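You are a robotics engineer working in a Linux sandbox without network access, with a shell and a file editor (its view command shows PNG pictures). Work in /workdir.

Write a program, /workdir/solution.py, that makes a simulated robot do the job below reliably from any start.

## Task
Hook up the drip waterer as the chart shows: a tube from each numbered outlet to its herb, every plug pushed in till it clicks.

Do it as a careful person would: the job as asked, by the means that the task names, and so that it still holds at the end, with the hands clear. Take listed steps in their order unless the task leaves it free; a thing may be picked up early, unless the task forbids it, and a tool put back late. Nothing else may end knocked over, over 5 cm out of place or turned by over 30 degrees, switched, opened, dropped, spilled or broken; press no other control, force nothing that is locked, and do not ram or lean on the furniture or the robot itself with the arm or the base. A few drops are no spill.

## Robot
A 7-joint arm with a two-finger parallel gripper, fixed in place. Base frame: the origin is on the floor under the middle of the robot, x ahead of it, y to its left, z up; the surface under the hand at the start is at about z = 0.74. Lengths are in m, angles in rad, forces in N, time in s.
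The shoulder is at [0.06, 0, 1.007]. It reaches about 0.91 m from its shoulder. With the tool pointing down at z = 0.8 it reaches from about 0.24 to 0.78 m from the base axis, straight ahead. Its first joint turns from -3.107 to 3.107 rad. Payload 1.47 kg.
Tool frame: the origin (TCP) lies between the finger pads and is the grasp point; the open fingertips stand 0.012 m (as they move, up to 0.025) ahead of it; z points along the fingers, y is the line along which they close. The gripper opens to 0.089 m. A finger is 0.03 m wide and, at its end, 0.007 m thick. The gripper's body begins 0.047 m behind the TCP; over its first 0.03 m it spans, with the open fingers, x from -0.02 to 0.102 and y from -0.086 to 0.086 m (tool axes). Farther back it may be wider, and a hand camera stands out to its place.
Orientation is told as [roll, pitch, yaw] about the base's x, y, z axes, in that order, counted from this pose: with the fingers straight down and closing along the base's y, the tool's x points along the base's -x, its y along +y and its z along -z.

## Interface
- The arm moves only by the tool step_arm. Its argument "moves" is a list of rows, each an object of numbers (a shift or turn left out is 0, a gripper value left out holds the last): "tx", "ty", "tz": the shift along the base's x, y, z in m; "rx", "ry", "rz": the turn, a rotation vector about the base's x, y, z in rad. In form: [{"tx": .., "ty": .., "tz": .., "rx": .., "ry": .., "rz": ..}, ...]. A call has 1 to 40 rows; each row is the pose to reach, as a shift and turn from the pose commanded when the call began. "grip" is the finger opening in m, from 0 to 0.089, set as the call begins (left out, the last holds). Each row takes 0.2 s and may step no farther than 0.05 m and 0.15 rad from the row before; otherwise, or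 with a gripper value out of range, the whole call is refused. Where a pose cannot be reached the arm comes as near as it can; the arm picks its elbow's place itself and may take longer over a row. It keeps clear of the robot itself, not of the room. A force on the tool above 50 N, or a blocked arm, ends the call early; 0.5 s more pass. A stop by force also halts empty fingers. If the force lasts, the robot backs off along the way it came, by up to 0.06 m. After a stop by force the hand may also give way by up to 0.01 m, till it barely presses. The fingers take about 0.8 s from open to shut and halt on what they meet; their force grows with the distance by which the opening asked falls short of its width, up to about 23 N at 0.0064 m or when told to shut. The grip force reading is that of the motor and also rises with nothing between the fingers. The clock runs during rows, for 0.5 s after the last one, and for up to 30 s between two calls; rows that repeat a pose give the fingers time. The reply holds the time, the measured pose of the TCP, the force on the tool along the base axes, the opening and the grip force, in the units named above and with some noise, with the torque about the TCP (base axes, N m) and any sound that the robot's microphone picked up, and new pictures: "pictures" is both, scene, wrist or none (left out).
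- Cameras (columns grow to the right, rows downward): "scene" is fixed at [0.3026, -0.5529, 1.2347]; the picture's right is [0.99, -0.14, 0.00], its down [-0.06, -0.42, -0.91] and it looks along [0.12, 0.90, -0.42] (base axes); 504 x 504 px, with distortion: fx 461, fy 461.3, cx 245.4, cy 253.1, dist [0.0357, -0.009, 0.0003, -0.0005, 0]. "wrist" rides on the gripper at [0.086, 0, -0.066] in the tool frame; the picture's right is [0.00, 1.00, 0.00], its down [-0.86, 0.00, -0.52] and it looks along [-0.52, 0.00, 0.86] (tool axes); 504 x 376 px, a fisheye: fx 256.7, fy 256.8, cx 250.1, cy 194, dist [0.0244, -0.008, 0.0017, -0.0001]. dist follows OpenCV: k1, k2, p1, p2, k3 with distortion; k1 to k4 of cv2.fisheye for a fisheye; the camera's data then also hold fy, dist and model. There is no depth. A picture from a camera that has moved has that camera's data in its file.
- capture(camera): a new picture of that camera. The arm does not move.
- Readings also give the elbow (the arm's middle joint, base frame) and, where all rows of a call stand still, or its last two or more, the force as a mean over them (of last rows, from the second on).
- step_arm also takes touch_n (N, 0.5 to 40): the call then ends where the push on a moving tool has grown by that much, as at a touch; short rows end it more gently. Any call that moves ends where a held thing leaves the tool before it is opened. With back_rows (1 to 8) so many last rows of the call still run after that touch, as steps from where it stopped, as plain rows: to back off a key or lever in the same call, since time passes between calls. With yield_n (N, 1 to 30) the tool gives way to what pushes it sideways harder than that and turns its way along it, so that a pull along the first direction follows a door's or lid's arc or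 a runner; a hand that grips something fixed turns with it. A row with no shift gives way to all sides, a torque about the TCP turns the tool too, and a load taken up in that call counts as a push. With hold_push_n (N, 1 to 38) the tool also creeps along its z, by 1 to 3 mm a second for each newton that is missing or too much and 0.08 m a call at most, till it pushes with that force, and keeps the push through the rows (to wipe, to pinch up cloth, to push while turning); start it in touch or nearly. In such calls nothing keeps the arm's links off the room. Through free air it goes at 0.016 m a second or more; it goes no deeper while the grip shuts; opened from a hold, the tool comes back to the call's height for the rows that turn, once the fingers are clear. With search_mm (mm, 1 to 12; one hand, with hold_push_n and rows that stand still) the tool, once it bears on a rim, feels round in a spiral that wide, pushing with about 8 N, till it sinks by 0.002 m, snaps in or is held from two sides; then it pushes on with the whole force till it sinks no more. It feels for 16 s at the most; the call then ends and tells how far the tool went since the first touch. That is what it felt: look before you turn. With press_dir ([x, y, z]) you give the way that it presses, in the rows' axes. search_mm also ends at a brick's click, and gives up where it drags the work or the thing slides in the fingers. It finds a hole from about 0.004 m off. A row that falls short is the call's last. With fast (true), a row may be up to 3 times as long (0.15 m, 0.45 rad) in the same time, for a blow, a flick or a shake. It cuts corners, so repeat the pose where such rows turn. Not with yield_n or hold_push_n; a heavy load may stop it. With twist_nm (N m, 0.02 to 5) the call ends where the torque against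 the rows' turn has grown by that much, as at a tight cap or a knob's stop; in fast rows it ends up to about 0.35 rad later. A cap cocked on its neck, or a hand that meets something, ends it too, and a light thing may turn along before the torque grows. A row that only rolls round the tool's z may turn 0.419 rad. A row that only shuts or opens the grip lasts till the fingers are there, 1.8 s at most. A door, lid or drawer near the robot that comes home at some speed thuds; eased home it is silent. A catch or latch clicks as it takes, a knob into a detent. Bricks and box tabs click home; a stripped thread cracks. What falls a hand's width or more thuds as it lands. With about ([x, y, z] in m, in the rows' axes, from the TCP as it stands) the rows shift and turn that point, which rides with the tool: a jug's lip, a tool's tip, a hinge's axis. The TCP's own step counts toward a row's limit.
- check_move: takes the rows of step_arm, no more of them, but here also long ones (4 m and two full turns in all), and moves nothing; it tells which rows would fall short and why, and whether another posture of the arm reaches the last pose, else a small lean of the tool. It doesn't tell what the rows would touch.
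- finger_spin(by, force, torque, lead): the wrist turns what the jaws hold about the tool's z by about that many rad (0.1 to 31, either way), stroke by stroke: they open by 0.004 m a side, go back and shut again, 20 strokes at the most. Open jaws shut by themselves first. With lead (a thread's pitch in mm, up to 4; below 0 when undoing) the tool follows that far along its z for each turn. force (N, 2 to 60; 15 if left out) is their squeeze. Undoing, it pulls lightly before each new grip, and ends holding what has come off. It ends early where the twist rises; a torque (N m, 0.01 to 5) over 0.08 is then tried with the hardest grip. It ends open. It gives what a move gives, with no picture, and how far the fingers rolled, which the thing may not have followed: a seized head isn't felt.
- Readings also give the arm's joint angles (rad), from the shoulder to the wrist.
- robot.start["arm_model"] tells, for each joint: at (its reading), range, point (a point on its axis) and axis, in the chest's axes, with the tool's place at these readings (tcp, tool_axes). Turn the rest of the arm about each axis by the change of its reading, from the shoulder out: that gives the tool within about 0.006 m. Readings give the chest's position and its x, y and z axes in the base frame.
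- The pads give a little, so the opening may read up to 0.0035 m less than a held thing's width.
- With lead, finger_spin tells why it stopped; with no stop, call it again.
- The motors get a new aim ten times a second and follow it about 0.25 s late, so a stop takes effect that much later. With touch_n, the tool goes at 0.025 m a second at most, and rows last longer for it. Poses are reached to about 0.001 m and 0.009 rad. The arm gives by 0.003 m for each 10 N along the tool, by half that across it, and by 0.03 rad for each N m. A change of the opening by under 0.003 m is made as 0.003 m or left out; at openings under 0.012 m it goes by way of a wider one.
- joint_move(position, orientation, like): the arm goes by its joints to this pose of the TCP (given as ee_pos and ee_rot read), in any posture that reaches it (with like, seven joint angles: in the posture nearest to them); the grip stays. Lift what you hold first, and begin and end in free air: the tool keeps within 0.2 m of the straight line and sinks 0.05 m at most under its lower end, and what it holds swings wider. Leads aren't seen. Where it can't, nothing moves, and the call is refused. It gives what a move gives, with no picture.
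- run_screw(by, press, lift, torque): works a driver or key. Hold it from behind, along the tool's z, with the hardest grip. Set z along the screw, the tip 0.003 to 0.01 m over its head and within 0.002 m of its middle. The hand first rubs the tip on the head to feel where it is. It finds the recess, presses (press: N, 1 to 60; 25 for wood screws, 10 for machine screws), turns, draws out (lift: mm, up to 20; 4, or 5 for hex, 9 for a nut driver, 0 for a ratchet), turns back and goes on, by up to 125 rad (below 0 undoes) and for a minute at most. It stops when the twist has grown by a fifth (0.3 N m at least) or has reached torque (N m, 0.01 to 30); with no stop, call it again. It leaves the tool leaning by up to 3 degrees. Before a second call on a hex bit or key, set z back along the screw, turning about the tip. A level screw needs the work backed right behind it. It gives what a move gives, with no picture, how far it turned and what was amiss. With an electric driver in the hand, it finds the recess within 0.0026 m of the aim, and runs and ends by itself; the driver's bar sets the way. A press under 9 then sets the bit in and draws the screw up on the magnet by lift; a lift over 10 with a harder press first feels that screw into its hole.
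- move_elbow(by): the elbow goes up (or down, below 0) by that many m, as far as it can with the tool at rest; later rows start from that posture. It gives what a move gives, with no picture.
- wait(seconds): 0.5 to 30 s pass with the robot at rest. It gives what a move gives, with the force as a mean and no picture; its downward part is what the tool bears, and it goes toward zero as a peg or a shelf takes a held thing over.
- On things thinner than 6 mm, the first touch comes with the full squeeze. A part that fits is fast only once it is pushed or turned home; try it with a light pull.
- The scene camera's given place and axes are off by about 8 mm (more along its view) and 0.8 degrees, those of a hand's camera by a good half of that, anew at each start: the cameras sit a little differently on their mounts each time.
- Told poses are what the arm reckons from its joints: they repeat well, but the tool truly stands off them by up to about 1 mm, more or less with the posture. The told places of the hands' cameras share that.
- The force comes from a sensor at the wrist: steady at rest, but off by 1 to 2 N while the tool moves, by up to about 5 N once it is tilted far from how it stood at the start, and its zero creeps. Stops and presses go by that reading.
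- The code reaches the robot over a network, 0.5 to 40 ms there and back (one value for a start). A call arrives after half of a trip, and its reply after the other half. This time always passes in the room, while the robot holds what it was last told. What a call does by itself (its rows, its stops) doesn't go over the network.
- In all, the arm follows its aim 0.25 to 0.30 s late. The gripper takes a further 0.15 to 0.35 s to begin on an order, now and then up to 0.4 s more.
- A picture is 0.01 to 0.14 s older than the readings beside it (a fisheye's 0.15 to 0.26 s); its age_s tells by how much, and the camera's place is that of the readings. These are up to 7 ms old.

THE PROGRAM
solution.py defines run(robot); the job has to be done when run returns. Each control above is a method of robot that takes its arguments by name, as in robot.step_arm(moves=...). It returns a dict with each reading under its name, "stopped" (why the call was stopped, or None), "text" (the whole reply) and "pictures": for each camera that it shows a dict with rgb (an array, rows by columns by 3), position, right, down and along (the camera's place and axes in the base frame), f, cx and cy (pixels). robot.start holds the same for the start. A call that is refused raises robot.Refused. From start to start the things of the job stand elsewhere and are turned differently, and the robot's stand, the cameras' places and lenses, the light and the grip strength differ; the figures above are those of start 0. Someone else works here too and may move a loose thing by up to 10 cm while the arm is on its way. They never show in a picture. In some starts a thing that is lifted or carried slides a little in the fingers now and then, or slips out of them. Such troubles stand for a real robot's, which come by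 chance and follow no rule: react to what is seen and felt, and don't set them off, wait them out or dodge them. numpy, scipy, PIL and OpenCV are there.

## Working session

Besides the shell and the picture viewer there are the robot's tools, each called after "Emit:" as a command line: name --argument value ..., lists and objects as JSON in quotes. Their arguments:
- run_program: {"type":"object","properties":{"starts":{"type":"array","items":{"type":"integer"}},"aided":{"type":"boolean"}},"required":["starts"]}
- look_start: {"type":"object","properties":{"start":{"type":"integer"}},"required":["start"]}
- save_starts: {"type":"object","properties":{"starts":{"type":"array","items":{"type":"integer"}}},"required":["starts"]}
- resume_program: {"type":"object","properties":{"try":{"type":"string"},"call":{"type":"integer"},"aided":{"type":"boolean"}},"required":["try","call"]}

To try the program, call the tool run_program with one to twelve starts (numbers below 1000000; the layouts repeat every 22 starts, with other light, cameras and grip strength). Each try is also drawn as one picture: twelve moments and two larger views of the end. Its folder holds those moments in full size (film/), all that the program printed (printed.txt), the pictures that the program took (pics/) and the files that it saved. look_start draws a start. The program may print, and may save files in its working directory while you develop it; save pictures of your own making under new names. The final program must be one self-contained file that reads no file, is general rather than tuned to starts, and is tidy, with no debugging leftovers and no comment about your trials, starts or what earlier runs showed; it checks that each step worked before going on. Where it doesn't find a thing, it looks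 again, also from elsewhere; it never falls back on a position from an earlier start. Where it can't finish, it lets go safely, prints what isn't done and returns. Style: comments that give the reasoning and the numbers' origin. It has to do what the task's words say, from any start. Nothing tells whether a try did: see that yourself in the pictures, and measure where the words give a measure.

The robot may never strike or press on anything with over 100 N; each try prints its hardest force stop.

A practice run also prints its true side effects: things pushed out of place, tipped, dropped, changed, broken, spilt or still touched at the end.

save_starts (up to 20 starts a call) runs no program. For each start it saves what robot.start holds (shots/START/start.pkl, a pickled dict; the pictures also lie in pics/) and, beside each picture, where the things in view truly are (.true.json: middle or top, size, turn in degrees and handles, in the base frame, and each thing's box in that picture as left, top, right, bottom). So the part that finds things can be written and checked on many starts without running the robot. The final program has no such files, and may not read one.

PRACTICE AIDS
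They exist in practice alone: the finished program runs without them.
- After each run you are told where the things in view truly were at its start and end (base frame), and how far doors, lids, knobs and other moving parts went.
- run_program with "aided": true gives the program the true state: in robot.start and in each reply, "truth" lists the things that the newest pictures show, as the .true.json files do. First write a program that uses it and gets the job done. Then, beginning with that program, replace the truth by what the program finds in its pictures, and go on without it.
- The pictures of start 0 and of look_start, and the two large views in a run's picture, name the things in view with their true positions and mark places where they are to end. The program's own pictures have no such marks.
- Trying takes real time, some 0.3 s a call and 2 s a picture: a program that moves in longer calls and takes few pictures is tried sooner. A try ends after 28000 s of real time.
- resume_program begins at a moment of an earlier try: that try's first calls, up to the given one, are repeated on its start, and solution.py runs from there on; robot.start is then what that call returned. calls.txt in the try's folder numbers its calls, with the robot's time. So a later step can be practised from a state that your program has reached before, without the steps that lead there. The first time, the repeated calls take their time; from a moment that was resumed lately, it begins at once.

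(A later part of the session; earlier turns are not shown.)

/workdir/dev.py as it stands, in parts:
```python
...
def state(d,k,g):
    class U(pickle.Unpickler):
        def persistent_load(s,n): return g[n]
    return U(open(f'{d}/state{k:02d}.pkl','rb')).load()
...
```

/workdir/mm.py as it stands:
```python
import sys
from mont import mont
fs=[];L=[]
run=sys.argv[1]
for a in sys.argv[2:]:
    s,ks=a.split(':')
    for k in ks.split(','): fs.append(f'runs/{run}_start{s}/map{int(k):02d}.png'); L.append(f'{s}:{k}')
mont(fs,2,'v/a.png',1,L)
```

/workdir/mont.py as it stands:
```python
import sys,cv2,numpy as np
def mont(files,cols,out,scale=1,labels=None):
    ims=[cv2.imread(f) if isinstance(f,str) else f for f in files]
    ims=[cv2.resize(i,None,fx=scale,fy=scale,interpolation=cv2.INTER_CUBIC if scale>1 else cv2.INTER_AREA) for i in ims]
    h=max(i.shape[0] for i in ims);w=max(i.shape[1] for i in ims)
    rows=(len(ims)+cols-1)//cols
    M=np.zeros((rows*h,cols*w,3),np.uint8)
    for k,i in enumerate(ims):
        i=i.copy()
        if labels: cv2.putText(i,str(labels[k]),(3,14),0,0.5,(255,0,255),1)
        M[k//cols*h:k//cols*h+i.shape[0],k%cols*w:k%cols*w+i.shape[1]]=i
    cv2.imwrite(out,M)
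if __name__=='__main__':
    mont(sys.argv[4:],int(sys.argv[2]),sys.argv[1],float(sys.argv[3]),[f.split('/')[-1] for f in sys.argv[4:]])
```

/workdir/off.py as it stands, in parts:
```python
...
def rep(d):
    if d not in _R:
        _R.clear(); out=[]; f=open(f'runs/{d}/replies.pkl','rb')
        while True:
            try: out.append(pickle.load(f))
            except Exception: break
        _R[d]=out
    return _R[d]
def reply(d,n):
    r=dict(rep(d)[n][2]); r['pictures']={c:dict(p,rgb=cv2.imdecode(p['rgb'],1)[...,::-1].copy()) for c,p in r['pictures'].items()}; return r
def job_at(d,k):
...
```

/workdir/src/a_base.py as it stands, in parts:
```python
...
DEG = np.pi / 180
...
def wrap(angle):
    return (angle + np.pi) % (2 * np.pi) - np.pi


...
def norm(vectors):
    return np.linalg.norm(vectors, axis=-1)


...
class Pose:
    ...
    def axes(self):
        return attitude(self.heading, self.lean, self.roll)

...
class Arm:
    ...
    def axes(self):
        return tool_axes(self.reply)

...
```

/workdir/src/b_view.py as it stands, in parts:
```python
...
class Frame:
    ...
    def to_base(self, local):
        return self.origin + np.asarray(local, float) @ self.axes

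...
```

```bash
cd /workdir; cat > ev.py <<'E'
"""python ev.py 051 : box movement and setbacks of dev runs"""
from off import *
import glob,sys
for d in sorted(glob.glob(f'runs/{sys.argv[1]}_*')):
    n=len(glob.glob(d+'/state*.pkl')); S=[state(d,k,globals()) for k in range(1,n+1)]
    mid=lambda b:b.frame.to_base([b.depth/2+0.005,0,0])
    print(d[5:],n,'stocks; moved mm/deg',[(round(float(norm(mid(a)-mid(b)))*1000),round(wrap(b.frame.heading-a.frame.heading)/DEG)) for a,b in zip(S[0]['boxes'],S[-1]['boxes'])])
    for k in range(1,n):
        for i,(a,b) in enumerate(zip(S[k-1]['boxes'],S[k]['boxes'])):
            m=a.frame.axes@(mid(b)-mid(a))*1000; t=wrap(b.frame.heading-a.frame.heading)/DEG
            if norm(m)>8 or abs(t)>4: print('      step',k,a.name,m[:2].round(0),round(t,1))
    for l in open(d+'/log.txt'):
        if l.startswith('stock'): k=l.split()[1]
        if l.startswith(('SETBACK','ratchet','hooked','haul','by tube')): print('   ',k,l.strip()[:120])
E
python ev.py 051
```

```text
051_start102 13 stocks; moved mm/deg [(1, 0), (0, 0), (2, 0)]
    1 by tube [ 0.1363 -0.0681  0.    ]
    1 hooked [-0.6 -0.6  1.3]
    2 hooked [-1.1  1.4  1.4]
    2 hooked [-1.2  1.5  1.5]
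    2 hooked [-1.4  1.7  1.7]
    2 hooked [-1.2  1.7  1.6]
    2 hooked [-1.4  1.5  1.6]
    4 hooked [-1.4  0.9  1.3]
    4 hooked [-1.3  0.8  1.1]
    4 hooked [-1.2  0.8  1.2]
    4 hooked [-1.6  0.9  1.2]
    5 hooked [-1.4  0.9  1.1]
    5 hooked [-1.4  0.6  1.4]
    5 hooked [-1.5  0.7  1.4]
    5 hooked [-1.3  0.7  1.5]
    6 hooked [-1.9  1.2  1.9]
    6 hooked [-1.9  1.3  1.8]
    6 hooked [-2.   1.   1.7]
    6 hooked [-2.   1.1  1.8]
    6 hooked [-2.   1.2  1.3]
    10 hooked [-1.5  0.6  0.7]
    10 hooked [-1.4  0.6  1.1]
    10 hooked [-1.3  0.8  1. ]
    10 hooked [-1.5  0.7  1. ]
    12 hooked [-1.9  1.4  1.8]
    12 hooked [-2.3  1.4  1.9]
    12 hooked [-2.3  1.4  1.8]
    12 hooked [-2.3  1.4  2. ]
    12 hooked [-2.1  1.5  1.8]
051_start104 18 stocks; moved mm/deg [(0, 0), (0, 0), (0, 0)]
    1 hooked [-1.4 -0.5  0.2]
    5 by tube [-0.1    -0.0007  0.    ]
    9 by tube [0.0797 0.0406 0.    ]
    11 hooked [-1.7  0.7  0.4]
    11 hooked [-1.6  0.8  0.5]
    11 hooked [-1.4  0.8  0.4]
    11 hooked [-1.6  0.5  0.3]
    11 hooked [-2.1  0.8 -0. ]
    12 by tube [0.0799 0.0206 0.    ]
    12 hooked [-0.7  1.2  0.9]
    12 hooked [-0.4  1.1  0.9]
    13 by tube [0.0996 0.0607 0.    ]
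    14 by tube [0.0599 0.0204 0.    ]
    14 hooked [-1.1  1.5  0.6]
    14 hooked [-0.8  1.   0.8]
    14 hooked [-0.8  1.2  0.8]
    14 hooked [-1.2  1.2  0.7]
051_start106 13 stocks; moved mm/deg [(1, 0), (1, 0), (2, 0)]
    6 by tube [0.0793 0.0609 0.    ]
051_start108 12 stocks; moved mm/deg [(1, 0), (0, 0), (2, 0)]
051_start36 13 stocks; moved mm/deg [(1, 0), (1, 0), (1, 0)]
    1 by tube [ 0.1365 -0.0676  0.    ]
051_start49 19 stocks; moved mm/deg [(2, 0), (0, 0), (36, 15)]
      step 12 short herb box [ 28. -23.] 15.3
    2 by tube [ 0.019 -0.021  0.   ]
    3 SETBACK a plug could not be gripped anew
    9 by tube [0.1019 0.0348 0.    ]
    11 by tube [-0.0891 -0.1757  0.    ]
    12 hooked [-2.   0.2 -1.6]
    12 hooked [-2.6 -0.6 -3.7]
    12 hooked [-3.   2.3 -7.1]
    13 by tube [0.083  0.0558 0.    ]
    14 by tube [0.0609 0.0169 0.    ]
    15 SETBACK a tube caught on the way
051_start82 18 stocks; moved mm/deg [(5, 2), (0, 0), (1, 0)]
    5 by tube [-0.0602  0.0192  0.    ]
    10 hooked [ 0.5 -1.7 -0.6]
    14 by tube [-0.0008  0.06    0.    ]
    16 ratchet [-7.3 -1.9 -5.5] [  3.8   1.1 -14.1]
051_start89 15 stocks; moved mm/deg [(2, 0), (1, 0), (1, 1)]
    11 by tube [0.0194 0.1201 0.    ]
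    13 hooked [-1.7 -0.2 -0.3]
    13 hooked [-1.9 -0.2  0. ]
    13 hooked [-1.8 -0.1  0. ]
    13 hooked [-1.5 -0.2 -0.4]
051_start93 15 stocks; moved mm/deg [(1, 0), (0, 0), (4, 1)]
    2 by tube [ 0.0189 -0.0211  0.    ]
    2 SETBACK a tube could not be gripped
    9 by tube [ 0.0511 -0.1631  0.    ]
    10 hooked [-1.6 -0.2 -0.6]
    10 hooked [-1.6 -1.  -2.4]
    10 hooked [-4.1  4.5 -8.5]
051_start94 16 stocks; moved mm/deg [(1, 0), (0, 0), (2, 0)]
    9 by tube [0.0422 0.0376 0.    ]
    9 hooked [-0.6 -0.3  1.4]
    11 SETBACK a plug lies where the hand can reach neither it nor its tube
    13 by tube [0.0211 0.0188 0.    ]
    14 by tube [-0.0188  0.0211  0.    ]
```

```bash
cd /workdir; awk '/^stock 12/,/^stock 13/' runs/051_start49/log.txt | grep -v "grip': 0.089} PIC" | cut -c1-150 | tail -32; awk '/^stock 10/,/^stock 11/' runs/051_start93/log.txt | grep -v "grip': 0.089} PIC" | cut -c1-150 | tail -22; python mm.py 051 49:12,13 93:10,11
```

```text
cube 0.54 [1. 0.]
  #429 step n6 {'touch_n': 4}  t1199/2238 [0.4751, 0.5418, 0.845] F [-0.7, -0.5, -0.2] o 0.0144 j [1.1, 0.7, -0.1, 1.4, -0.1, 0.9, 0.9]  
  #430 step n34 {'touch_n': 1}  t1203/2255 [0.4748, 0.5417, 0.8362] F [-0.8, -0.5, 0.3] o 0.0144 j [1.1, 0.8, -0.1, 1.4, -0.1, 0.8, 0.9]  stopped in r
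felt -0.7
  #431 step n9   t1206/2267 [0.466, 0.5407, 0.8215] F [-0.3, -0.6, 0.0] o 0.0144 j [1.1, 0.8, -0.1, 1.4, -0.1, 0.8, 1.0]  
  #432 step n34 {'about': [0.02741723929650918, 0.0032216844271274313, -0.019700000000000092]}  t1213/2299 [0.4762, 0.5423, 0.8223] F [-4.2, -0.9, 0.9
enter [-5.7  0.3  0.8] [-3.9  0.   1.1]
  #433 step n34 {'about': [0.027331345061988692, 0.0031030753380089458, -0.019837912232369418]}  t1220/2319 [0.4775, 0.5424, 0.8222] F [-5.3, -2.6, 1.
twist [-4.4  0.1  0.6] [-4.9 -0.9  1.2] None
  #434 step n34 {'about': [0.027319843536091234, 0.0030257164624344353, -0.01986568524472521]}  t1228/2340 [0.4783, 0.5425, 0.822] F [-5.6, -1.7, 0.8]
twist [-3.6  0.2  0.5] [-6.3 -1.6  1.9] None
  #435 step n34 {'about': [0.02733920608722202, 0.003031309254996132, -0.019838176224416977]}  t1235/2368 [0.4806, 0.5429, 0.8227] F [-4.0, 0.1, 0.6] 
twist [-1.2  0.4  1.2] [-3.7  0.8  0.8] None
  #436 step n34 {'about': [0.027367076227201022, 0.0031382218021659717, -0.01978304738620985]}  t1242/2397 [0.4835, 0.5426, 0.8227] F [-4.5, 0.3, -1.0
twist [ 1.6 -0.   1.2] [-4.   1.6 -0.9] None
  #437 step n34 {'about': [0.027345304345713486, 0.003324496678593284, -0.01978272764975476]}  t1250/2428 [0.4842, 0.543, 0.8226] F [-6.4, -1.4, 0.6] 
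twist [2.4 0.2 1.1] [-6.1  0.4  0.5] snap
  #438 step n2   t1251/2431 [0.4842, 0.543, 0.8226] F [-2.2, 0.7, -0.6] o 0.0144 j [1.0, 0.8, -0.1, 1.4, -0.2, 0.8, 0.9]  
  #439 step n1 {'grip': 0.022000000000000002}  t1252/2435 [0.4845, 0.5428, 0.8228] F [-0.5, -0.1, 0.1] o 0.0216 j [1.0, 0.8, -0.1, 1.4, -0.2, 0.8, 0.9
  #440 step n3   t1253/2440 [0.4841, 0.5429, 0.8527] F [-0.7, 0.0, -0.1] o 0.0216 j [1.0, 0.8, -0.1, 1.3, -0.2, 0.9, 0.9]  
  #441 step n3   t1254/2446 [0.4848, 0.5431, 0.8817] F [-0.9, 0.1, -0.5] o 0.0216 j [1.0, 0.7, -0.1, 1.3, -0.2, 1.0, 0.9]  
  #442 step n3   t1255/2451 [0.4842, 0.5427, 0.9114] F [-1.6, 0.9, -1.8] o 0.0216 j [1.0, 0.7, -0.1, 1.3, -0.1, 1.0, 0.9]  
hooked [-2.   0.2 -1.6]
  #443 step n5 {'grip': 0.089}  t1257/2460 [0.485, 0.5422, 0.8967] F [-0.7, -0.6, -0.3] o 0.0888 j [1.0, 0.7, -0.1, 1.3, -0.2, 1.0, 0.9]  
  #444 step n3   t1258/2465 [0.4836, 0.5431, 0.9387] F [-2.1, 0.4, -4.1] o 0.0883 j [1.0, 0.7, -0.1, 1.2, -0.1, 1.1, 0.9]  
hooked [-2.6 -0.6 -3.7]
  #445 step n5 {'grip': 0.021}  t1260/2476 [0.4841, 0.5437, 0.925] F [-1.7, 1.9, 0.3] o 0.0211 j [1.0, 0.7, -0.1, 1.2, -0.2, 1.1, 0.9]  
  #446 step n4   t1261/2483 [0.4843, 0.5425, 0.968] F [-1.4, 0.7, -4.5] o 0.0204 j [1.0, 0.7, -0.1, 1.1, -0.1, 1.2, 0.9]  
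hooked [-3.   2.3 -7.1]
  #447 step n5 {'grip': 0.089}  t1263/2491 [0.4842, 0.5418, 0.9547] F [-1.1, -1.5, -2.7] o 0.0881 j [1.0, 0.7, -0.1, 1.2, -0.1, 1.1, 0.9]  
  #448 wait n0 {'seconds': 3}  t1266/2505 [0.4842, 0.542, 0.955] F [-1.1, -1.2, -2.5] o 0.0883 j [1.0, 0.7, -0.1, 1.2, -0.1, 1.1, 0.9]  
stock 13 views 6 hid 0 [(40, 211, 'SS'), (110, 211, 'SS'), (42, 211, 'SS'), (41, 225, 'S'), (27, 225, '')] boxes [[2, 3], [-19, -301], [9, 214]]
twist [-4.8 -0.1  1.2] [-3.2 -0.1  0.9] None
  #377 step n34 {'about': [0.027593076718568504, 0.0032080152469496277, -0.0210998285242271]}  t1090/2135 [0.4778, 0.5428, 0.824] F [-4.9, -2.0, 2.0] 
twist [-3.7  0.   1.1] [-6.  -1.3  1.6] None
  #378 step n34 {'about': [0.027548834230480455, 0.0030350219602471406, -0.021183068300309617]}  t1097/2161 [0.4792, 0.5431, 0.8239] F [-4.4, -2.3, 1.
twist [-2.3  0.1  1.1] [-5.2 -0.9  0.6] None
  #379 step n34 {'about': [0.027590857652325804, 0.003039943905474446, -0.02112759625309796]}  t1105/2185 [0.481, 0.5429, 0.8239] F [-5.2, -2.8, 1.7] 
twist [-0.5 -0.   1. ] [-6.3 -1.4  1.1] snap
  #380 step n2   t1106/2187 [0.4809, 0.5428, 0.8237] F [-1.9, 0.1, 0.5] o 0.0143 j [0.8, 0.8, 0.3, 1.4, -0.5, 0.9, 1.1]  
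  #381 step n1 {'grip': 0.022000000000000002}  t1107/2193 [0.4821, 0.5421, 0.8241] F [0.4, -0.8, 1.2] o 0.0217 j [0.8, 0.8, 0.3, 1.4, -0.5, 0.9, 1.1] 
  #382 step n3   t1108/2197 [0.4822, 0.5428, 0.8545] F [0.3, -0.7, 0.6] o 0.0217 j [0.8, 0.8, 0.3, 1.3, -0.5, 0.9, 1.1]  
  #383 step n3   t1109/2202 [0.4815, 0.5413, 0.8831] F [0.3, -0.7, 0.4] o 0.0217 j [0.8, 0.7, 0.3, 1.3, -0.5, 1.0, 1.1]  
  #384 step n3   t1110/2207 [0.4821, 0.5432, 0.9117] F [-0.4, -0.3, -0.3] o 0.0217 j [0.8, 0.7, 0.3, 1.3, -0.4, 1.1, 1.1]  
hooked [-1.6 -0.2 -0.6]
  #385 step n5 {'grip': 0.089}  t1112/2214 [0.4825, 0.5424, 0.8963] F [0.2, -1.6, 0.2] o 0.0886 j [0.8, 0.7, 0.3, 1.3, -0.4, 1.0, 1.1]  
  #386 step n3   t1113/2219 [0.4815, 0.5424, 0.9401] F [-0.7, -1.0, -2.2] o 0.0886 j [0.8, 0.7, 0.3, 1.2, -0.4, 1.1, 1.0]  
hooked [-1.6 -1.  -2.4]
  #387 step n5 {'grip': 0.021}  t1115/2227 [0.4815, 0.5432, 0.9265] F [-0.3, 0.6, 0.8] o 0.0196 j [0.8, 0.7, 0.3, 1.2, -0.4, 1.1, 1.0]  
  #388 step n3   t1116/2231 [0.4782, 0.5437, 0.9629] F [-3.0, 4.3, -8.5] o 0.0199 j [0.8, 0.7, 0.3, 1.2, -0.4, 1.2, 1.0]  
hooked [-4.1  4.5 -8.5]
  #389 step n5 {'grip': 0.089}  t1117/2239 [0.4828, 0.5409, 0.9543] F [-0.5, -1.3, -1.9] o 0.0886 j [0.8, 0.7, 0.3, 1.2, -0.4, 1.2, 1.0]  
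  #390 wait n0 {'seconds': 3}  t1121/2254 [0.4828, 0.541, 0.9543] F [-0.6, -1.1, -1.6] o 0.0886 j [0.8, 0.7, 0.3, 1.2, -0.4, 1.2, 1.0]  
stock 11 views 6 hid 0 [(60, 250, 'SS'), (110, 225, 'SS'), (55, 225, 'SS'), (41, 239, 'S'), (46, 251, '')] boxes [[1, -2], [-20, -306], [-25, 246]]
```

View /workdir/v/a.png

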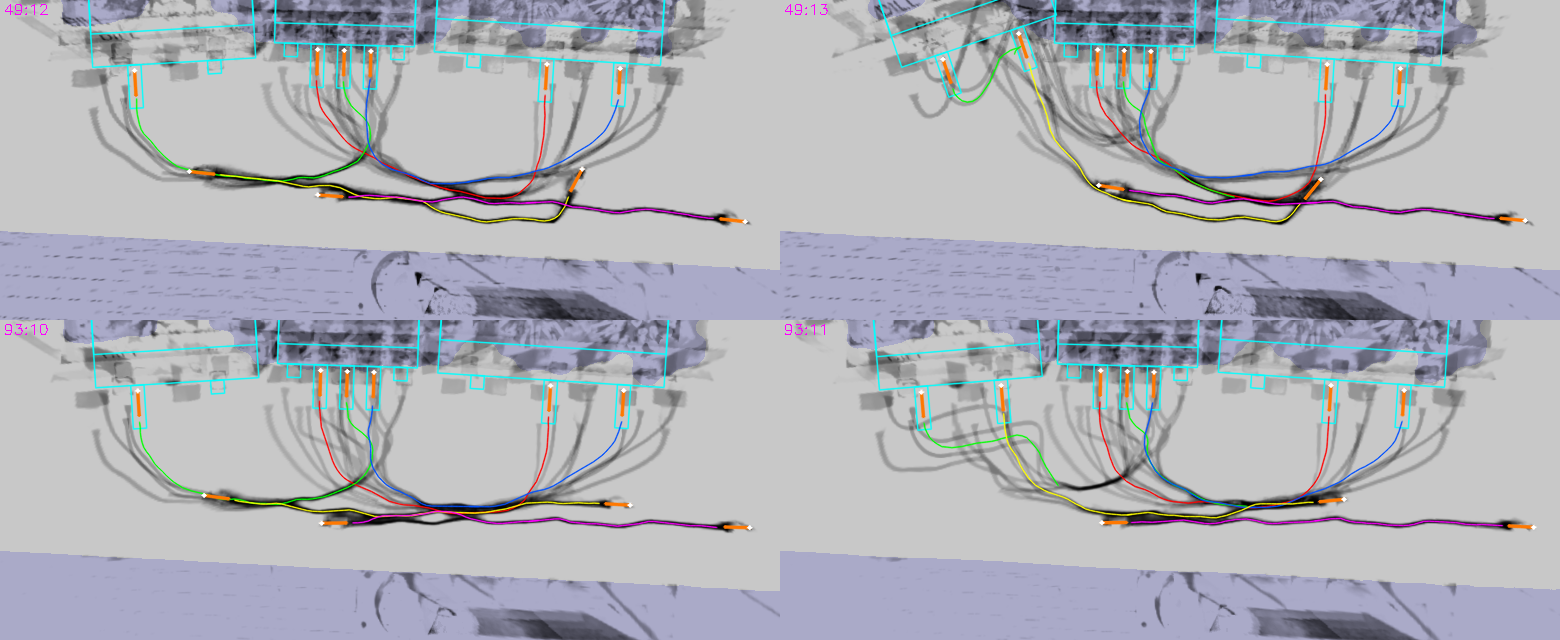

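```bash
cd /workdir; awk '/^stock 12/,/^stock 13/' runs/051_start49/log.txt | cut -c1-150 | head -24;  awk '/^stock 12/,/^stock 13/' runs/051_start49/log.txt | cut -c1-150 | tail -9; awk '/^stock 10/,/^stock 11/' runs/051_start93/log.txt | cut -c1-150 | tail -9; python - <<'E'
from off import *
ims=[]
for d,ns in (('051_start49',range(424,452)),('051_start93',range(368,394))):
    ns=[n for n in ns if 'wrist' in rep(d)[n][2].get('pictures',{})]; print(ns)
    ns=[n for n in ns][-5:]
    row=[cv2.putText(reply(d,n)['pictures']['wrist']['rgb'][...,::-1].copy(),str(n),(5,20),0,0.7,(255,0,255),2) for n in ns[:4]]
    ims.append(np.hstack(row))
cv2.imwrite('v/a.png',np.vstack(ims))
E
```

```text
stock 12 views 6 hid 0 [(42, 233, 'SS'), (41, 208, 'SS'), (45, 208, 'SS'), (28, 267, ''), (26, 267, '')] boxes [[2, 3], [-18, -301], [-25, 257]]
  #394 step n1   t1132/2077 [0.3837, 0.5192, 1.0224] F [-0.3, 0.3, 0.2] o 0.0888 j [0.4, 0.6, 0.9, 1.3, -0.6, 1.4, 1.3]  
  #395 join n0 {'position': [0.3837, 0.5192, 1.0224], 'orientation': [0.003, 0.129, -3.087], 'like': [1.0133057928960922, 0.2, 0.0, 1.8, 0.0, 1.3, 0.9
== next the herb of outlet 1 [-0.171  0.211  0.744] 84 1.0
rearrange 0 [(1.24, 'top'), (2.58, 46), (2.65, 17), (2.95, 52), (3.23, 16), (3.42, 'topX'), (3.61, 44), (3.93, 59), (4.11, 24), (5.03, 3), (6.14, 31)]
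  #396 step n16 {'grip': 0.089} PIC t1138/2082 [0.2745, 0.4749, 0.8947] F [-0.1, 0.2, 0.5] o 0.0888 j [0.9, 0.2, 0.2, 2.1, 0.0, 0.7, -0.4]  
  #397 step n4 {'grip': 0.089} PIC t1140/2084 [0.3548, 0.4797, 0.8954] F [-0.2, 0.3, 0.4] o 0.0888 j [0.8, 0.3, 0.2, 1.9, 0.0, 0.8, -0.6]  
close 0.68 [-0.6 -1.1 -6.9] z -3.4 turn -3 pitch 1
  #398 step n6 {'grip': 0.021}  t1142/2085 [0.357, 0.5511, 0.8957] F [-0.3, 0.3, 0.2] o 0.0209 j [1.0, 0.6, 0.1, 1.4, -0.1, 1.1, -0.4]  
  #399 step n7   t1144/2086 [0.358, 0.5511, 0.7718] F [-0.2, 0.3, 0.3] o 0.0209 j [1.0, 0.8, 0.1, 1.5, -0.1, 0.9, -0.3]  
  #400 step n8 {'touch_n': 3}  t1146/2088 [0.3579, 0.5513, 0.7645] F [-0.6, 0.5, 0.9] o 0.0209 j [1.0, 0.8, 0.1, 1.5, -0.1, 0.9, -0.3]  stopped in row
  #401 step n5 {'touch_n': 3}  t1147/2089 [0.3579, 0.551, 0.7645] F [0.1, 0.3, 0.9] o 0.0209 j [1.0, 0.8, 0.1, 1.5, -0.1, 0.9, -0.3]  stopped in row 4
touch [ 0.2 -0.2  4.7] True
  #402 step n1   t1148/2089 [0.3575, 0.5511, 0.7844] F [-0.2, 0.2, 0.4] o 0.0209 j [1.0, 0.7, 0.1, 1.5, -0.1, 0.9, -0.3]  
  #403 step n5 {'grip': 0.021}  t1149/2091 [0.3597, 0.5689, 0.7903] F [-0.2, 0.2, 0.3] o 0.0209 j [1.0, 0.8, 0.1, 1.4, -0.1, 0.9, -0.3]  
  #404 step n3   t1150/2093 [0.3591, 0.5693, 0.7715] F [-0.4, 0.3, 0.3] o 0.0209 j [1.0, 0.8, 0.1, 1.4, -0.1, 0.9, -0.3]  
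  #405 step n8 {'touch_n': 3}  t1152/2096 [0.36, 0.5692, 0.7645] F [-0.7, 0.5, 0.7] o 0.0209 j [1.0, 0.8, 0.1, 1.4, -0.1, 0.9, -0.3]  stopped in row 8
  #406 step n5 {'touch_n': 3}  t1154/2096 [0.3604, 0.5689, 0.7645] F [-0.4, 0.3, 0.9] o 0.0209 j [1.0, 0.8, 0.1, 1.4, -0.1, 0.9, -0.3]  stopped in row
touch [ 0.8 -0.2  4.7] True
  #407 step n1   t1155/2098 [0.3596, 0.5689, 0.7853] F [-0.3, 0.4, 0.4] o 0.0209 j [1.0, 0.8, 0.1, 1.4, -0.1, 0.9, -0.3]  
  #408 step n5 {'grip': 0.021}  t1156/2100 [0.3557, 0.533, 0.7885] F [-0.1, 0.4, 0.2] o 0.0209 j [1.0, 0.7, 0.1, 1.6, -0.1, 0.9, -0.3]  
  #409 step n3   t1157/2101 [0.3561, 0.5335, 0.7727] F [-0.2, 0.4, 0.2] o 0.0209 j [1.0, 0.7, 0.1, 1.6, -0.1, 0.8, -0.3]  
  #410 step n9 {'touch_n': 3}  t1159/2104 [0.3563, 0.5338, 0.7645] F [-0.2, 0.2, 0.8] o 0.0209 j [1.0, 0.7, 0.1, 1.6, -0.1, 0.8, -0.3]  stopped in row
  #411 step n5 {'touch_n': 3}  t1161/2105 [0.3561, 0.5331, 0.7646] F [-0.3, 0.2, 1.0] o 0.0209 j [1.0, 0.7, 0.1, 1.6, -0.1, 0.8, -0.3]  stopped in row
  #447 step n5 {'grip': 0.089}  t1263/2491 [0.4842, 0.5418, 0.9547] F [-1.1, -1.5, -2.7] o 0.0881 j [1.0, 0.7, -0.1, 1.2, -0.1, 1.1, 0.9]  
  #448 wait n0 {'seconds': 3}  t1266/2505 [0.4842, 0.542, 0.955] F [-1.1, -1.2, -2.5] o 0.0883 j [1.0, 0.7, -0.1, 1.2, -0.1, 1.1, 0.9]  
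  #449 step n5 {'grip': 0.089} PIC t1268/2512 [0.4008, 0.5494, 1.0247] F [-0.4, 0.2, 0.4] o 0.0888 j [1.1, 0.6, -0.0, 1.1, -0.1, 1.4, 1.0]  
  #450 step n5 {'grip': 0.089} PIC t1270/2514 [0.3448, 0.5603, 1.0005] F [-0.3, 0.2, 0.2] o 0.0888 j [1.4, 0.4, -0.2, 1.6, -0.5, 1.1, 1.4]  
  #451 step n7 {'grip': 0.089} PIC t1272/2516 [0.289, 0.3672, 0.9962] F [-0.4, 0.4, 0.3] o 0.0888 j [1.4, -0.3, -0.1, 2.4, -0.8, 1.0, 1.7]  
  #452 step n8 {'grip': 0.089} PIC t1274/2517 [0.4884, 0.2967, 1.0318] F [-0.6, 0.1, 0.4] o 0.0888 j [1.2, 0.2, -0.7, 1.7, 0.1, 1.3, 0.5]  
  #453 step n7 {'grip': 0.089} PIC t1276/2519 [0.4026, 0.0975, 1.0027] F [-0.4, 0.3, 0.2] o 0.0888 j [1.0, -0.9, -0.5, 2.7, -0.7, 0.9, 0.8]  
  #454 step n6 {'grip': 0.089} PIC t1278/2521 [0.4974, -0.0337, 1.0285] F [-0.4, 0.3, 0.4] o 0.0888 j [1.2, -0.5, -1.1, 2.1, -0.4, 1.3, 0.2]  
stock 13 views 6 hid 0 [(40, 211, 'SS'), (110, 211, 'SS'), (42, 211, 'SS'), (41, 225, 'S'), (27, 225, '')] boxes [[2, 3], [-19, -301], [9, 214]]
  #389 step n5 {'grip': 0.089}  t1117/2239 [0.4828, 0.5409, 0.9543] F [-0.5, -1.3, -1.9] o 0.0886 j [0.8, 0.7, 0.3, 1.2, -0.4, 1.2, 1.0]  
  #390 wait n0 {'seconds': 3}  t1121/2254 [0.4828, 0.541, 0.9543] F [-0.6, -1.1, -1.6] o 0.0886 j [0.8, 0.7, 0.3, 1.2, -0.4, 1.2, 1.0]  
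  #391 step n5 {'grip': 0.089} PIC t1122/2259 [0.3991, 0.5503, 1.0246] F [0.5, 0.0, 0.9] o 0.0889 j [0.8, 0.6, 0.3, 1.1, -0.3, 1.4, 1.1]  
  #392 step n5 {'grip': 0.089} PIC t1124/2260 [0.3454, 0.5649, 1.001] F [0.7, -0.4, 0.8] o 0.0889 j [1.0, 0.4, 0.3, 1.5, -0.7, 1.1, 1.5]  
  #393 step n7 {'grip': 0.089} PIC t1126/2262 [0.2905, 0.3718, 0.9955] F [0.7, -0.5, 0.9] o 0.0889 j [0.9, -0.3, 0.3, 2.4, -0.7, 0.9, 1.6]  
  #394 step n8 {'grip': 0.089} PIC t1128/2264 [0.4902, 0.3023, 1.0319] F [0.8, -0.1, 0.7] o 0.0889 j [0.7, 0.1, -0.1, 1.7, -0.0, 1.3, 0.6]  
  #395 step n7 {'grip': 0.089} PIC t1130/2266 [0.401, 0.1006, 1.003] F [0.8, -0.1, 0.9] o 0.0889 j [0.6, -0.8, -0.2, 2.7, -0.4, 0.8, 0.6]  
  #396 step n6 {'grip': 0.089} PIC t1132/2267 [0.501, -0.0267, 1.0282] F [0.7, -0.3, 0.9] o 0.0889 j [0.6, -0.2, -0.6, 2.1, -0.1, 1.2, 0.0]  
stock 11 views 6 hid 0 [(60, 250, 'SS'), (110, 225, 'SS'), (55, 225, 'SS'), (41, 239, 'S'), (46, 251, '')] boxes [[1, -2], [-20, -306], [-25, 246]]
[426, 427, 428, 449, 450, 451]
[368, 370, 371, 391, 392, 393]
```

View /workdir/v/a.png

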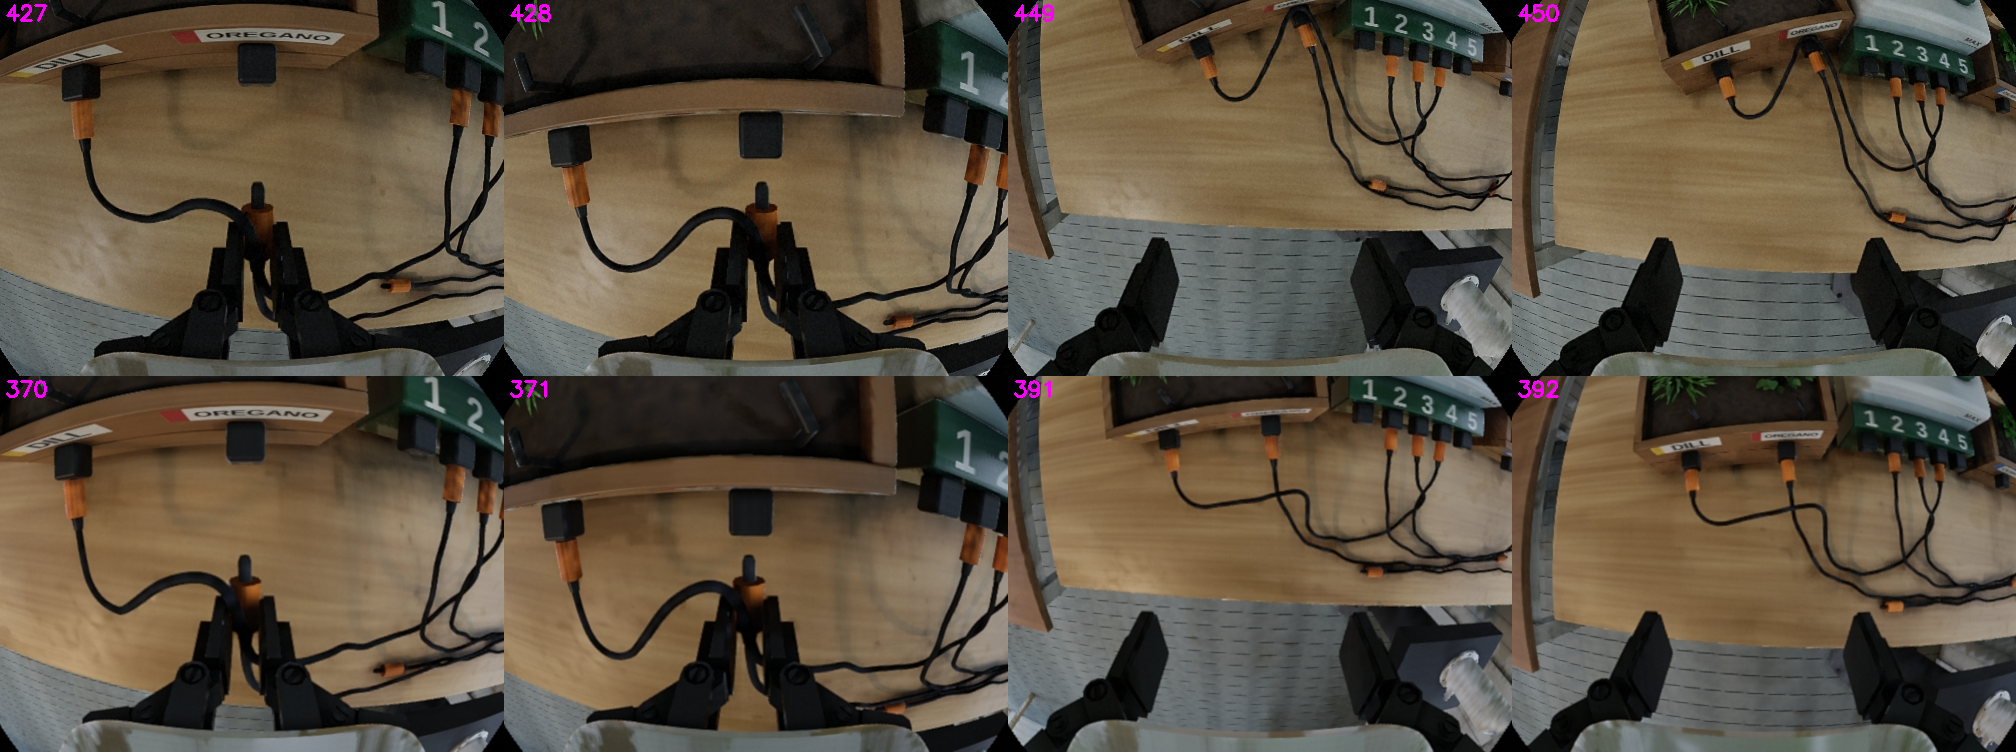

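```bash
cd /workdir; sg(){ awk "/^stock $2 /,/^stock $3 /" runs/051_start$1/log.txt | grep -v "^  #" | cut -c1-170; echo; }; sg 82 16 17; sg 94 11 15; sg 104 12 16; python mm.py 051 82:16,17 94:11,12,13,14 104:12,14
```

```text
stock 16 views 6 hid 0 [(57, 265, 'SS'), (45, 232, 'SS'), (50, 203, 'SS'), (45, 203, 'SS'), (38, 289, '')] boxes [[-2, -2], [38, -306], [29, 261]]
== next outlet 5 [-0.182  0.034  0.748] 105 1.0
rearrange 0 [(1.44, 'top'), (2.25, 59), (2.33, 55), (3.01, 'topX'), (3.85, 51), (4.12, 9), (4.64, 10), (5.67, 19), (6.14, 25)]
close 0.86 [0.5 1.3 1.6] z 9.4 turn 2 pitch -4
touch [-0.4 -0.2  0.5] False
grip 0.0148
by top [0.0545 0.027  0.    ] -18
touch [-0.5  1.   0.2] True
grip 0.0148
in hand 0.27 -2.7 0.0
touch [ 0.4 -0.   0.3] True
grip 0.0148
in hand 0.27 -0.0 -0.2
in hand 0.5 -0.0 0.0
cube 0.27 [-1. -1.]
cube 0.49 [1.  1.1]
felt 2.2
enter [-8.9  0.1 -1. ] [-10.9  -0.8   4.2]
twist [-8.9  0.  -1.2] [-5.8  0.5 -0.3] None
twist [-8.4  0.  -1.7] [-6.6  0.5 -1.9] None
twist [-7.5 -0.2 -2.5] [-6.4  0.2 -1.9] None
twist [-7.2 -0.4 -2.9] [-9.2  0.1 -0.3] None
twist [-6.9 -0.5 -2.9] [-8.7  0.3 -0.9] None
twist [-6.5 -0.7 -3.2] [-11.4  -0.6   1.2] None
twist [-6.3 -0.7 -3.4] [-8.4 -0.6 -1. ] None
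twist [-5.6 -0.9 -3.5] [-10.6  -1.5   0. ] None
twist [-4.8 -1.4 -3.7] [-9.9  0.1 -2.2] None
twist [-3.3 -1.9 -4.2] [-10.7  -2.    0.4] None
twist [-2.1 -2.6 -4.4] [-11.6  -1.6  -1.2] None
twist [-0.7 -3.2 -4.7] [-12.2  -2.3  -1.1] None
twist [ 0.6 -3.5 -5.1] [-12.2  -2.2  -0.8] None
twist [ 2.  -4.2 -5.4] [-10.   -1.7  -2.2] None
twist [ 7.4 -3.7 -5.8] [-3.9 -2.3 -7.3] None
ratchet [-7.3 -1.9 -5.5] [  3.8   1.1 -14.1]
twist [-1.5 -3.2 -5.7] [-3.4 -1.7 -6.9] None
twist [ 1.  -3.  -5.9] [-2.8 -1.4 -5.4] None
twist [ 3.7 -3.4 -6.3] [-4.5 -2.2 -2.4] None
twist [ 5.7 -3.4 -6.6] [-4.5 -1.8 -1.9] snap
stock 17 views 6 hid 0 [(51, 244, 'SS'), (41, 227, 'SS'), (49, 202, 'SS'), (49, 202, 'SS'), (46, 295, 'S')] boxes [[3, -5], [38, -306], [28, 261]]

stock 11 views 6 hid 0 [(59, 164, 'SS'), (45, 226, 'SS'), (49, 223, 'SS'), (42, 236, 'SS'), (110, 164, '')] boxes [[-1, 4], [4, -315], [26, 238]]
== next None [0.149 0.29  0.731] -155 None
rearrange 0 []
SETBACK a plug lies where the hand can reach neither it nor its tube
stock 12 views 11 hid 1 [(52, 223, 'SS'), (46, 241, 'SS'), (44, 223, 'SS'), (41, 232, 'SS'), (49, 232, '')] boxes [[-1, 4], [4, -315], [25, 238]]
== next outlet 5 [-0.242  0.014  0.747] 94 0.0
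close 0.89 [-0.8 -1.8 -0.5] z 6.2 turn 1 pitch 0
free 0.03 True lean 10 stretch 0.23
touch [-0.5  0.6  0.3] True
grip 0.0148
in hand 0.7 1.5 -0.2
cube 0.25 [ 0.5 -0.5]
cube 0.51 [0.4 1.4]
felt -0.3
enter [-5.6 -0.2  0.6] [-6.5 -1.6  3.3]
twist [-4.5 -0.2  0.4] [-2.9  2.  -3.2] None
twist [-2.6 -0.3  0.5] [-5.9  0.5 -0.4] None
twist [-0.9  0.1  0.1] [-3.   0.4 -2. ] snap
stock 13 views 6 hid 0 [(55, 223, 'SS'), (42, 229, 'SS'), (47, 223, 'SS'), (42, 239, 'SS'), (51, 239, 'S')] boxes [[-1, 4], [5, -314], [26, 238]]
== next the herb of outlet 5 [-0.246 -0.542  0.736] -86 1.0
rearrange 0 [(0.8, 3), (1.18, 10), (1.39, 17), (1.72, 38), (1.84, 24), (1.85, 31), (2.2, 45)]
by tube [0.0211 0.0188 0.    ]
tube at [-0.243 -0.496  0.743] 0.8909 0.002 0.021
touch [ 0.3 -0.3 -0.5] True
grip 0.0047
stock 14 views 6 hid 0 [(53, 228, 'SS'), (44, 232, 'SS'), (46, 228, 'SS'), (43, 232, 'SS'), (44, 232, 'S')] boxes [[-1, 4], [5, -314], [25, 238]]
== next the herb of outlet 5 [-0.23  -0.524  0.735] -91 1.0
rearrange 0 [(0.8, 3), (1.11, 10), (1.37, 17), (1.63, 45), (1.74, 38), (1.8, 24), (1.89, 31), (2.83, 52)]
by tube [-0.0188  0.0211  0.    ]
tube at [-0.222 -0.478  0.743] 0.8963 0.0015 0.021
touch [ 0.1 -0.3 -0.6] True
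grip 0.0047
stock 15 views 6 hid 0 [(55, 222, 'SS'), (43, 280, 'SS'), (45, 222, 'SS'), (41, 227, 'SS'), (41, 227, 'S')] boxes [[-1, 4], [4, -314], [25, 238]]

stock 12 views 6 hid 0 [(49, 276, 'SS'), (51, 204, 'SS'), (42, 204, 'SS'), (41, 217, 'S'), (29, 217, '')] boxes [[1, -1], [39, -306], [34, 260]]
== next outlet 1 [-0.131 -0.229  0.748] -63 1.0
rearrange 0 [(1.3, 12), (1.42, 'top'), (1.55, 36), (1.59, 38), (1.69, 45), (1.81, 22), (1.94, 24), (2.95, 'topX'), (3.89, 9)]
by tube [0.0799 0.0206 0.    ]
tube at [-0.186 -0.126  0.75 ] 0.8575 0.001 0.0187
touch [-0.3  0.6 -0.6] True
grip 0.0048
hooked [-0.7  1.2  0.9]
hooked [-0.4  1.1  0.9]
stock 13 views 6 hid 0 [(43, 270, 'SS'), (48, 209, 'SS'), (44, 209, 'SS'), (42, 219, 'S'), (30, 219, '')] boxes [[1, -2], [39, -306], [33, 261]]
== next outlet 1 [-0.14  -0.233  0.748] -68 1.0
rearrange 1 [(1.6, 31), (1.64, 38), (1.68, 'top'), (1.81, 26), (2.78, 45), (3.19, 'topX'), (3.5, 23), (4.86, 7), (4.98, 10)]
by tube [0.0996 0.0607 0.    ]
tube at [-0.207  0.027  0.743] 0.8222 -0.0005 0.0155
touch [0.6 0.  1.7] True
grip 0.0051
stock 14 views 6 hid 0 [(43, 247, 'SS'), (54, 209, 'SS'), (46, 209, 'SS'), (36, 236, 'S'), (27, 236, '')] boxes [[1, -1], [39, -306], [33, 260]]
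== next outlet 1 [-0.136 -0.201  0.747] -64 1.0
rearrange 0 [(1.25, 11), (1.44, 'top'), (1.47, 17), (1.61, 31), (1.67, 24), (1.72, 38), (2.03, 9), (2.13, 45), (2.95, 'topX'), (3.85, 52)]
by tube [0.0599 0.0204 0.    ]
tube at [-0.186 -0.11   0.743] 0.9863 -0.0005 0.021
touch [ 0.1 -0.1 -0.4] True
grip 0.0051
hooked [-1.1  1.5  0.6]
hooked [-0.8  1.   0.8]
hooked [-0.8  1.2  0.8]
hooked [-1.2  1.2  0.7]
stock 15 views 6 hid 0 [(49, 267, 'SS'), (51, 208, 'SS'), (58, 208, 'SS'), (50, 220, 'S'), (31, 220, '')] boxes [[1, -1], [39, -306], [34, 261]]
== next outlet 1 [-0.108 -0.188  0.746] -56 0.85
close 0.89 [ 1.  -0.3  0.2] z 6.4 turn 1 pitch -5
free 0.0125 True lean 10 stretch 0.22
rearrange 0 [(0.19, 'top'), (1.18, 31), (1.32, 38), (1.39, 22), (1.42, 24), (1.46, 45), (1.72, 'topX'), (3.28, 3), (5.58, 16)]
close 0.89 [-0.2 -0.  -0.6] z 5.8 turn -1 pitch -6
touch [-0.3  0.2  0.5] False
grip 0.0147
by top [ 0.0361 -0.0001  0.    ] 9
touch [-0.7  0.1  0.4] True
grip 0.0144
in hand 0.34 0.6 -0.2
in hand 0.73 -0.9 0.2
cube 0.23 [0.3 0.8]
cube 0.51 [-0.4 -1. ]
felt -1.7
enter [-6.   0.3  0.4] [-4.7 -0.6  1.4]
twist [-5.1  0.3  0.3] [-3.8  1.  -0.7] None
twist [-3.9  0.4  0. ] [-5.5  0.7 -0.3] None
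twist [-3.   0.3  0.2] [-8.  -0.7  1. ] None
twist [-1.9  0.7 -0. ] [-7.9 -0.4  0.8] None
twist [-1.1  0.4  0.1] [-8.1 -0.5  0.9] snap
stock 16 views 6 hid 0 [(55, 247, 'SS'), (44, 269, 'SS'), (57, 201, 'SS'), (61, 201, 'SS'), (27, 332, '')] boxes [[1, -1], [39, -306], [33, 260]]
```

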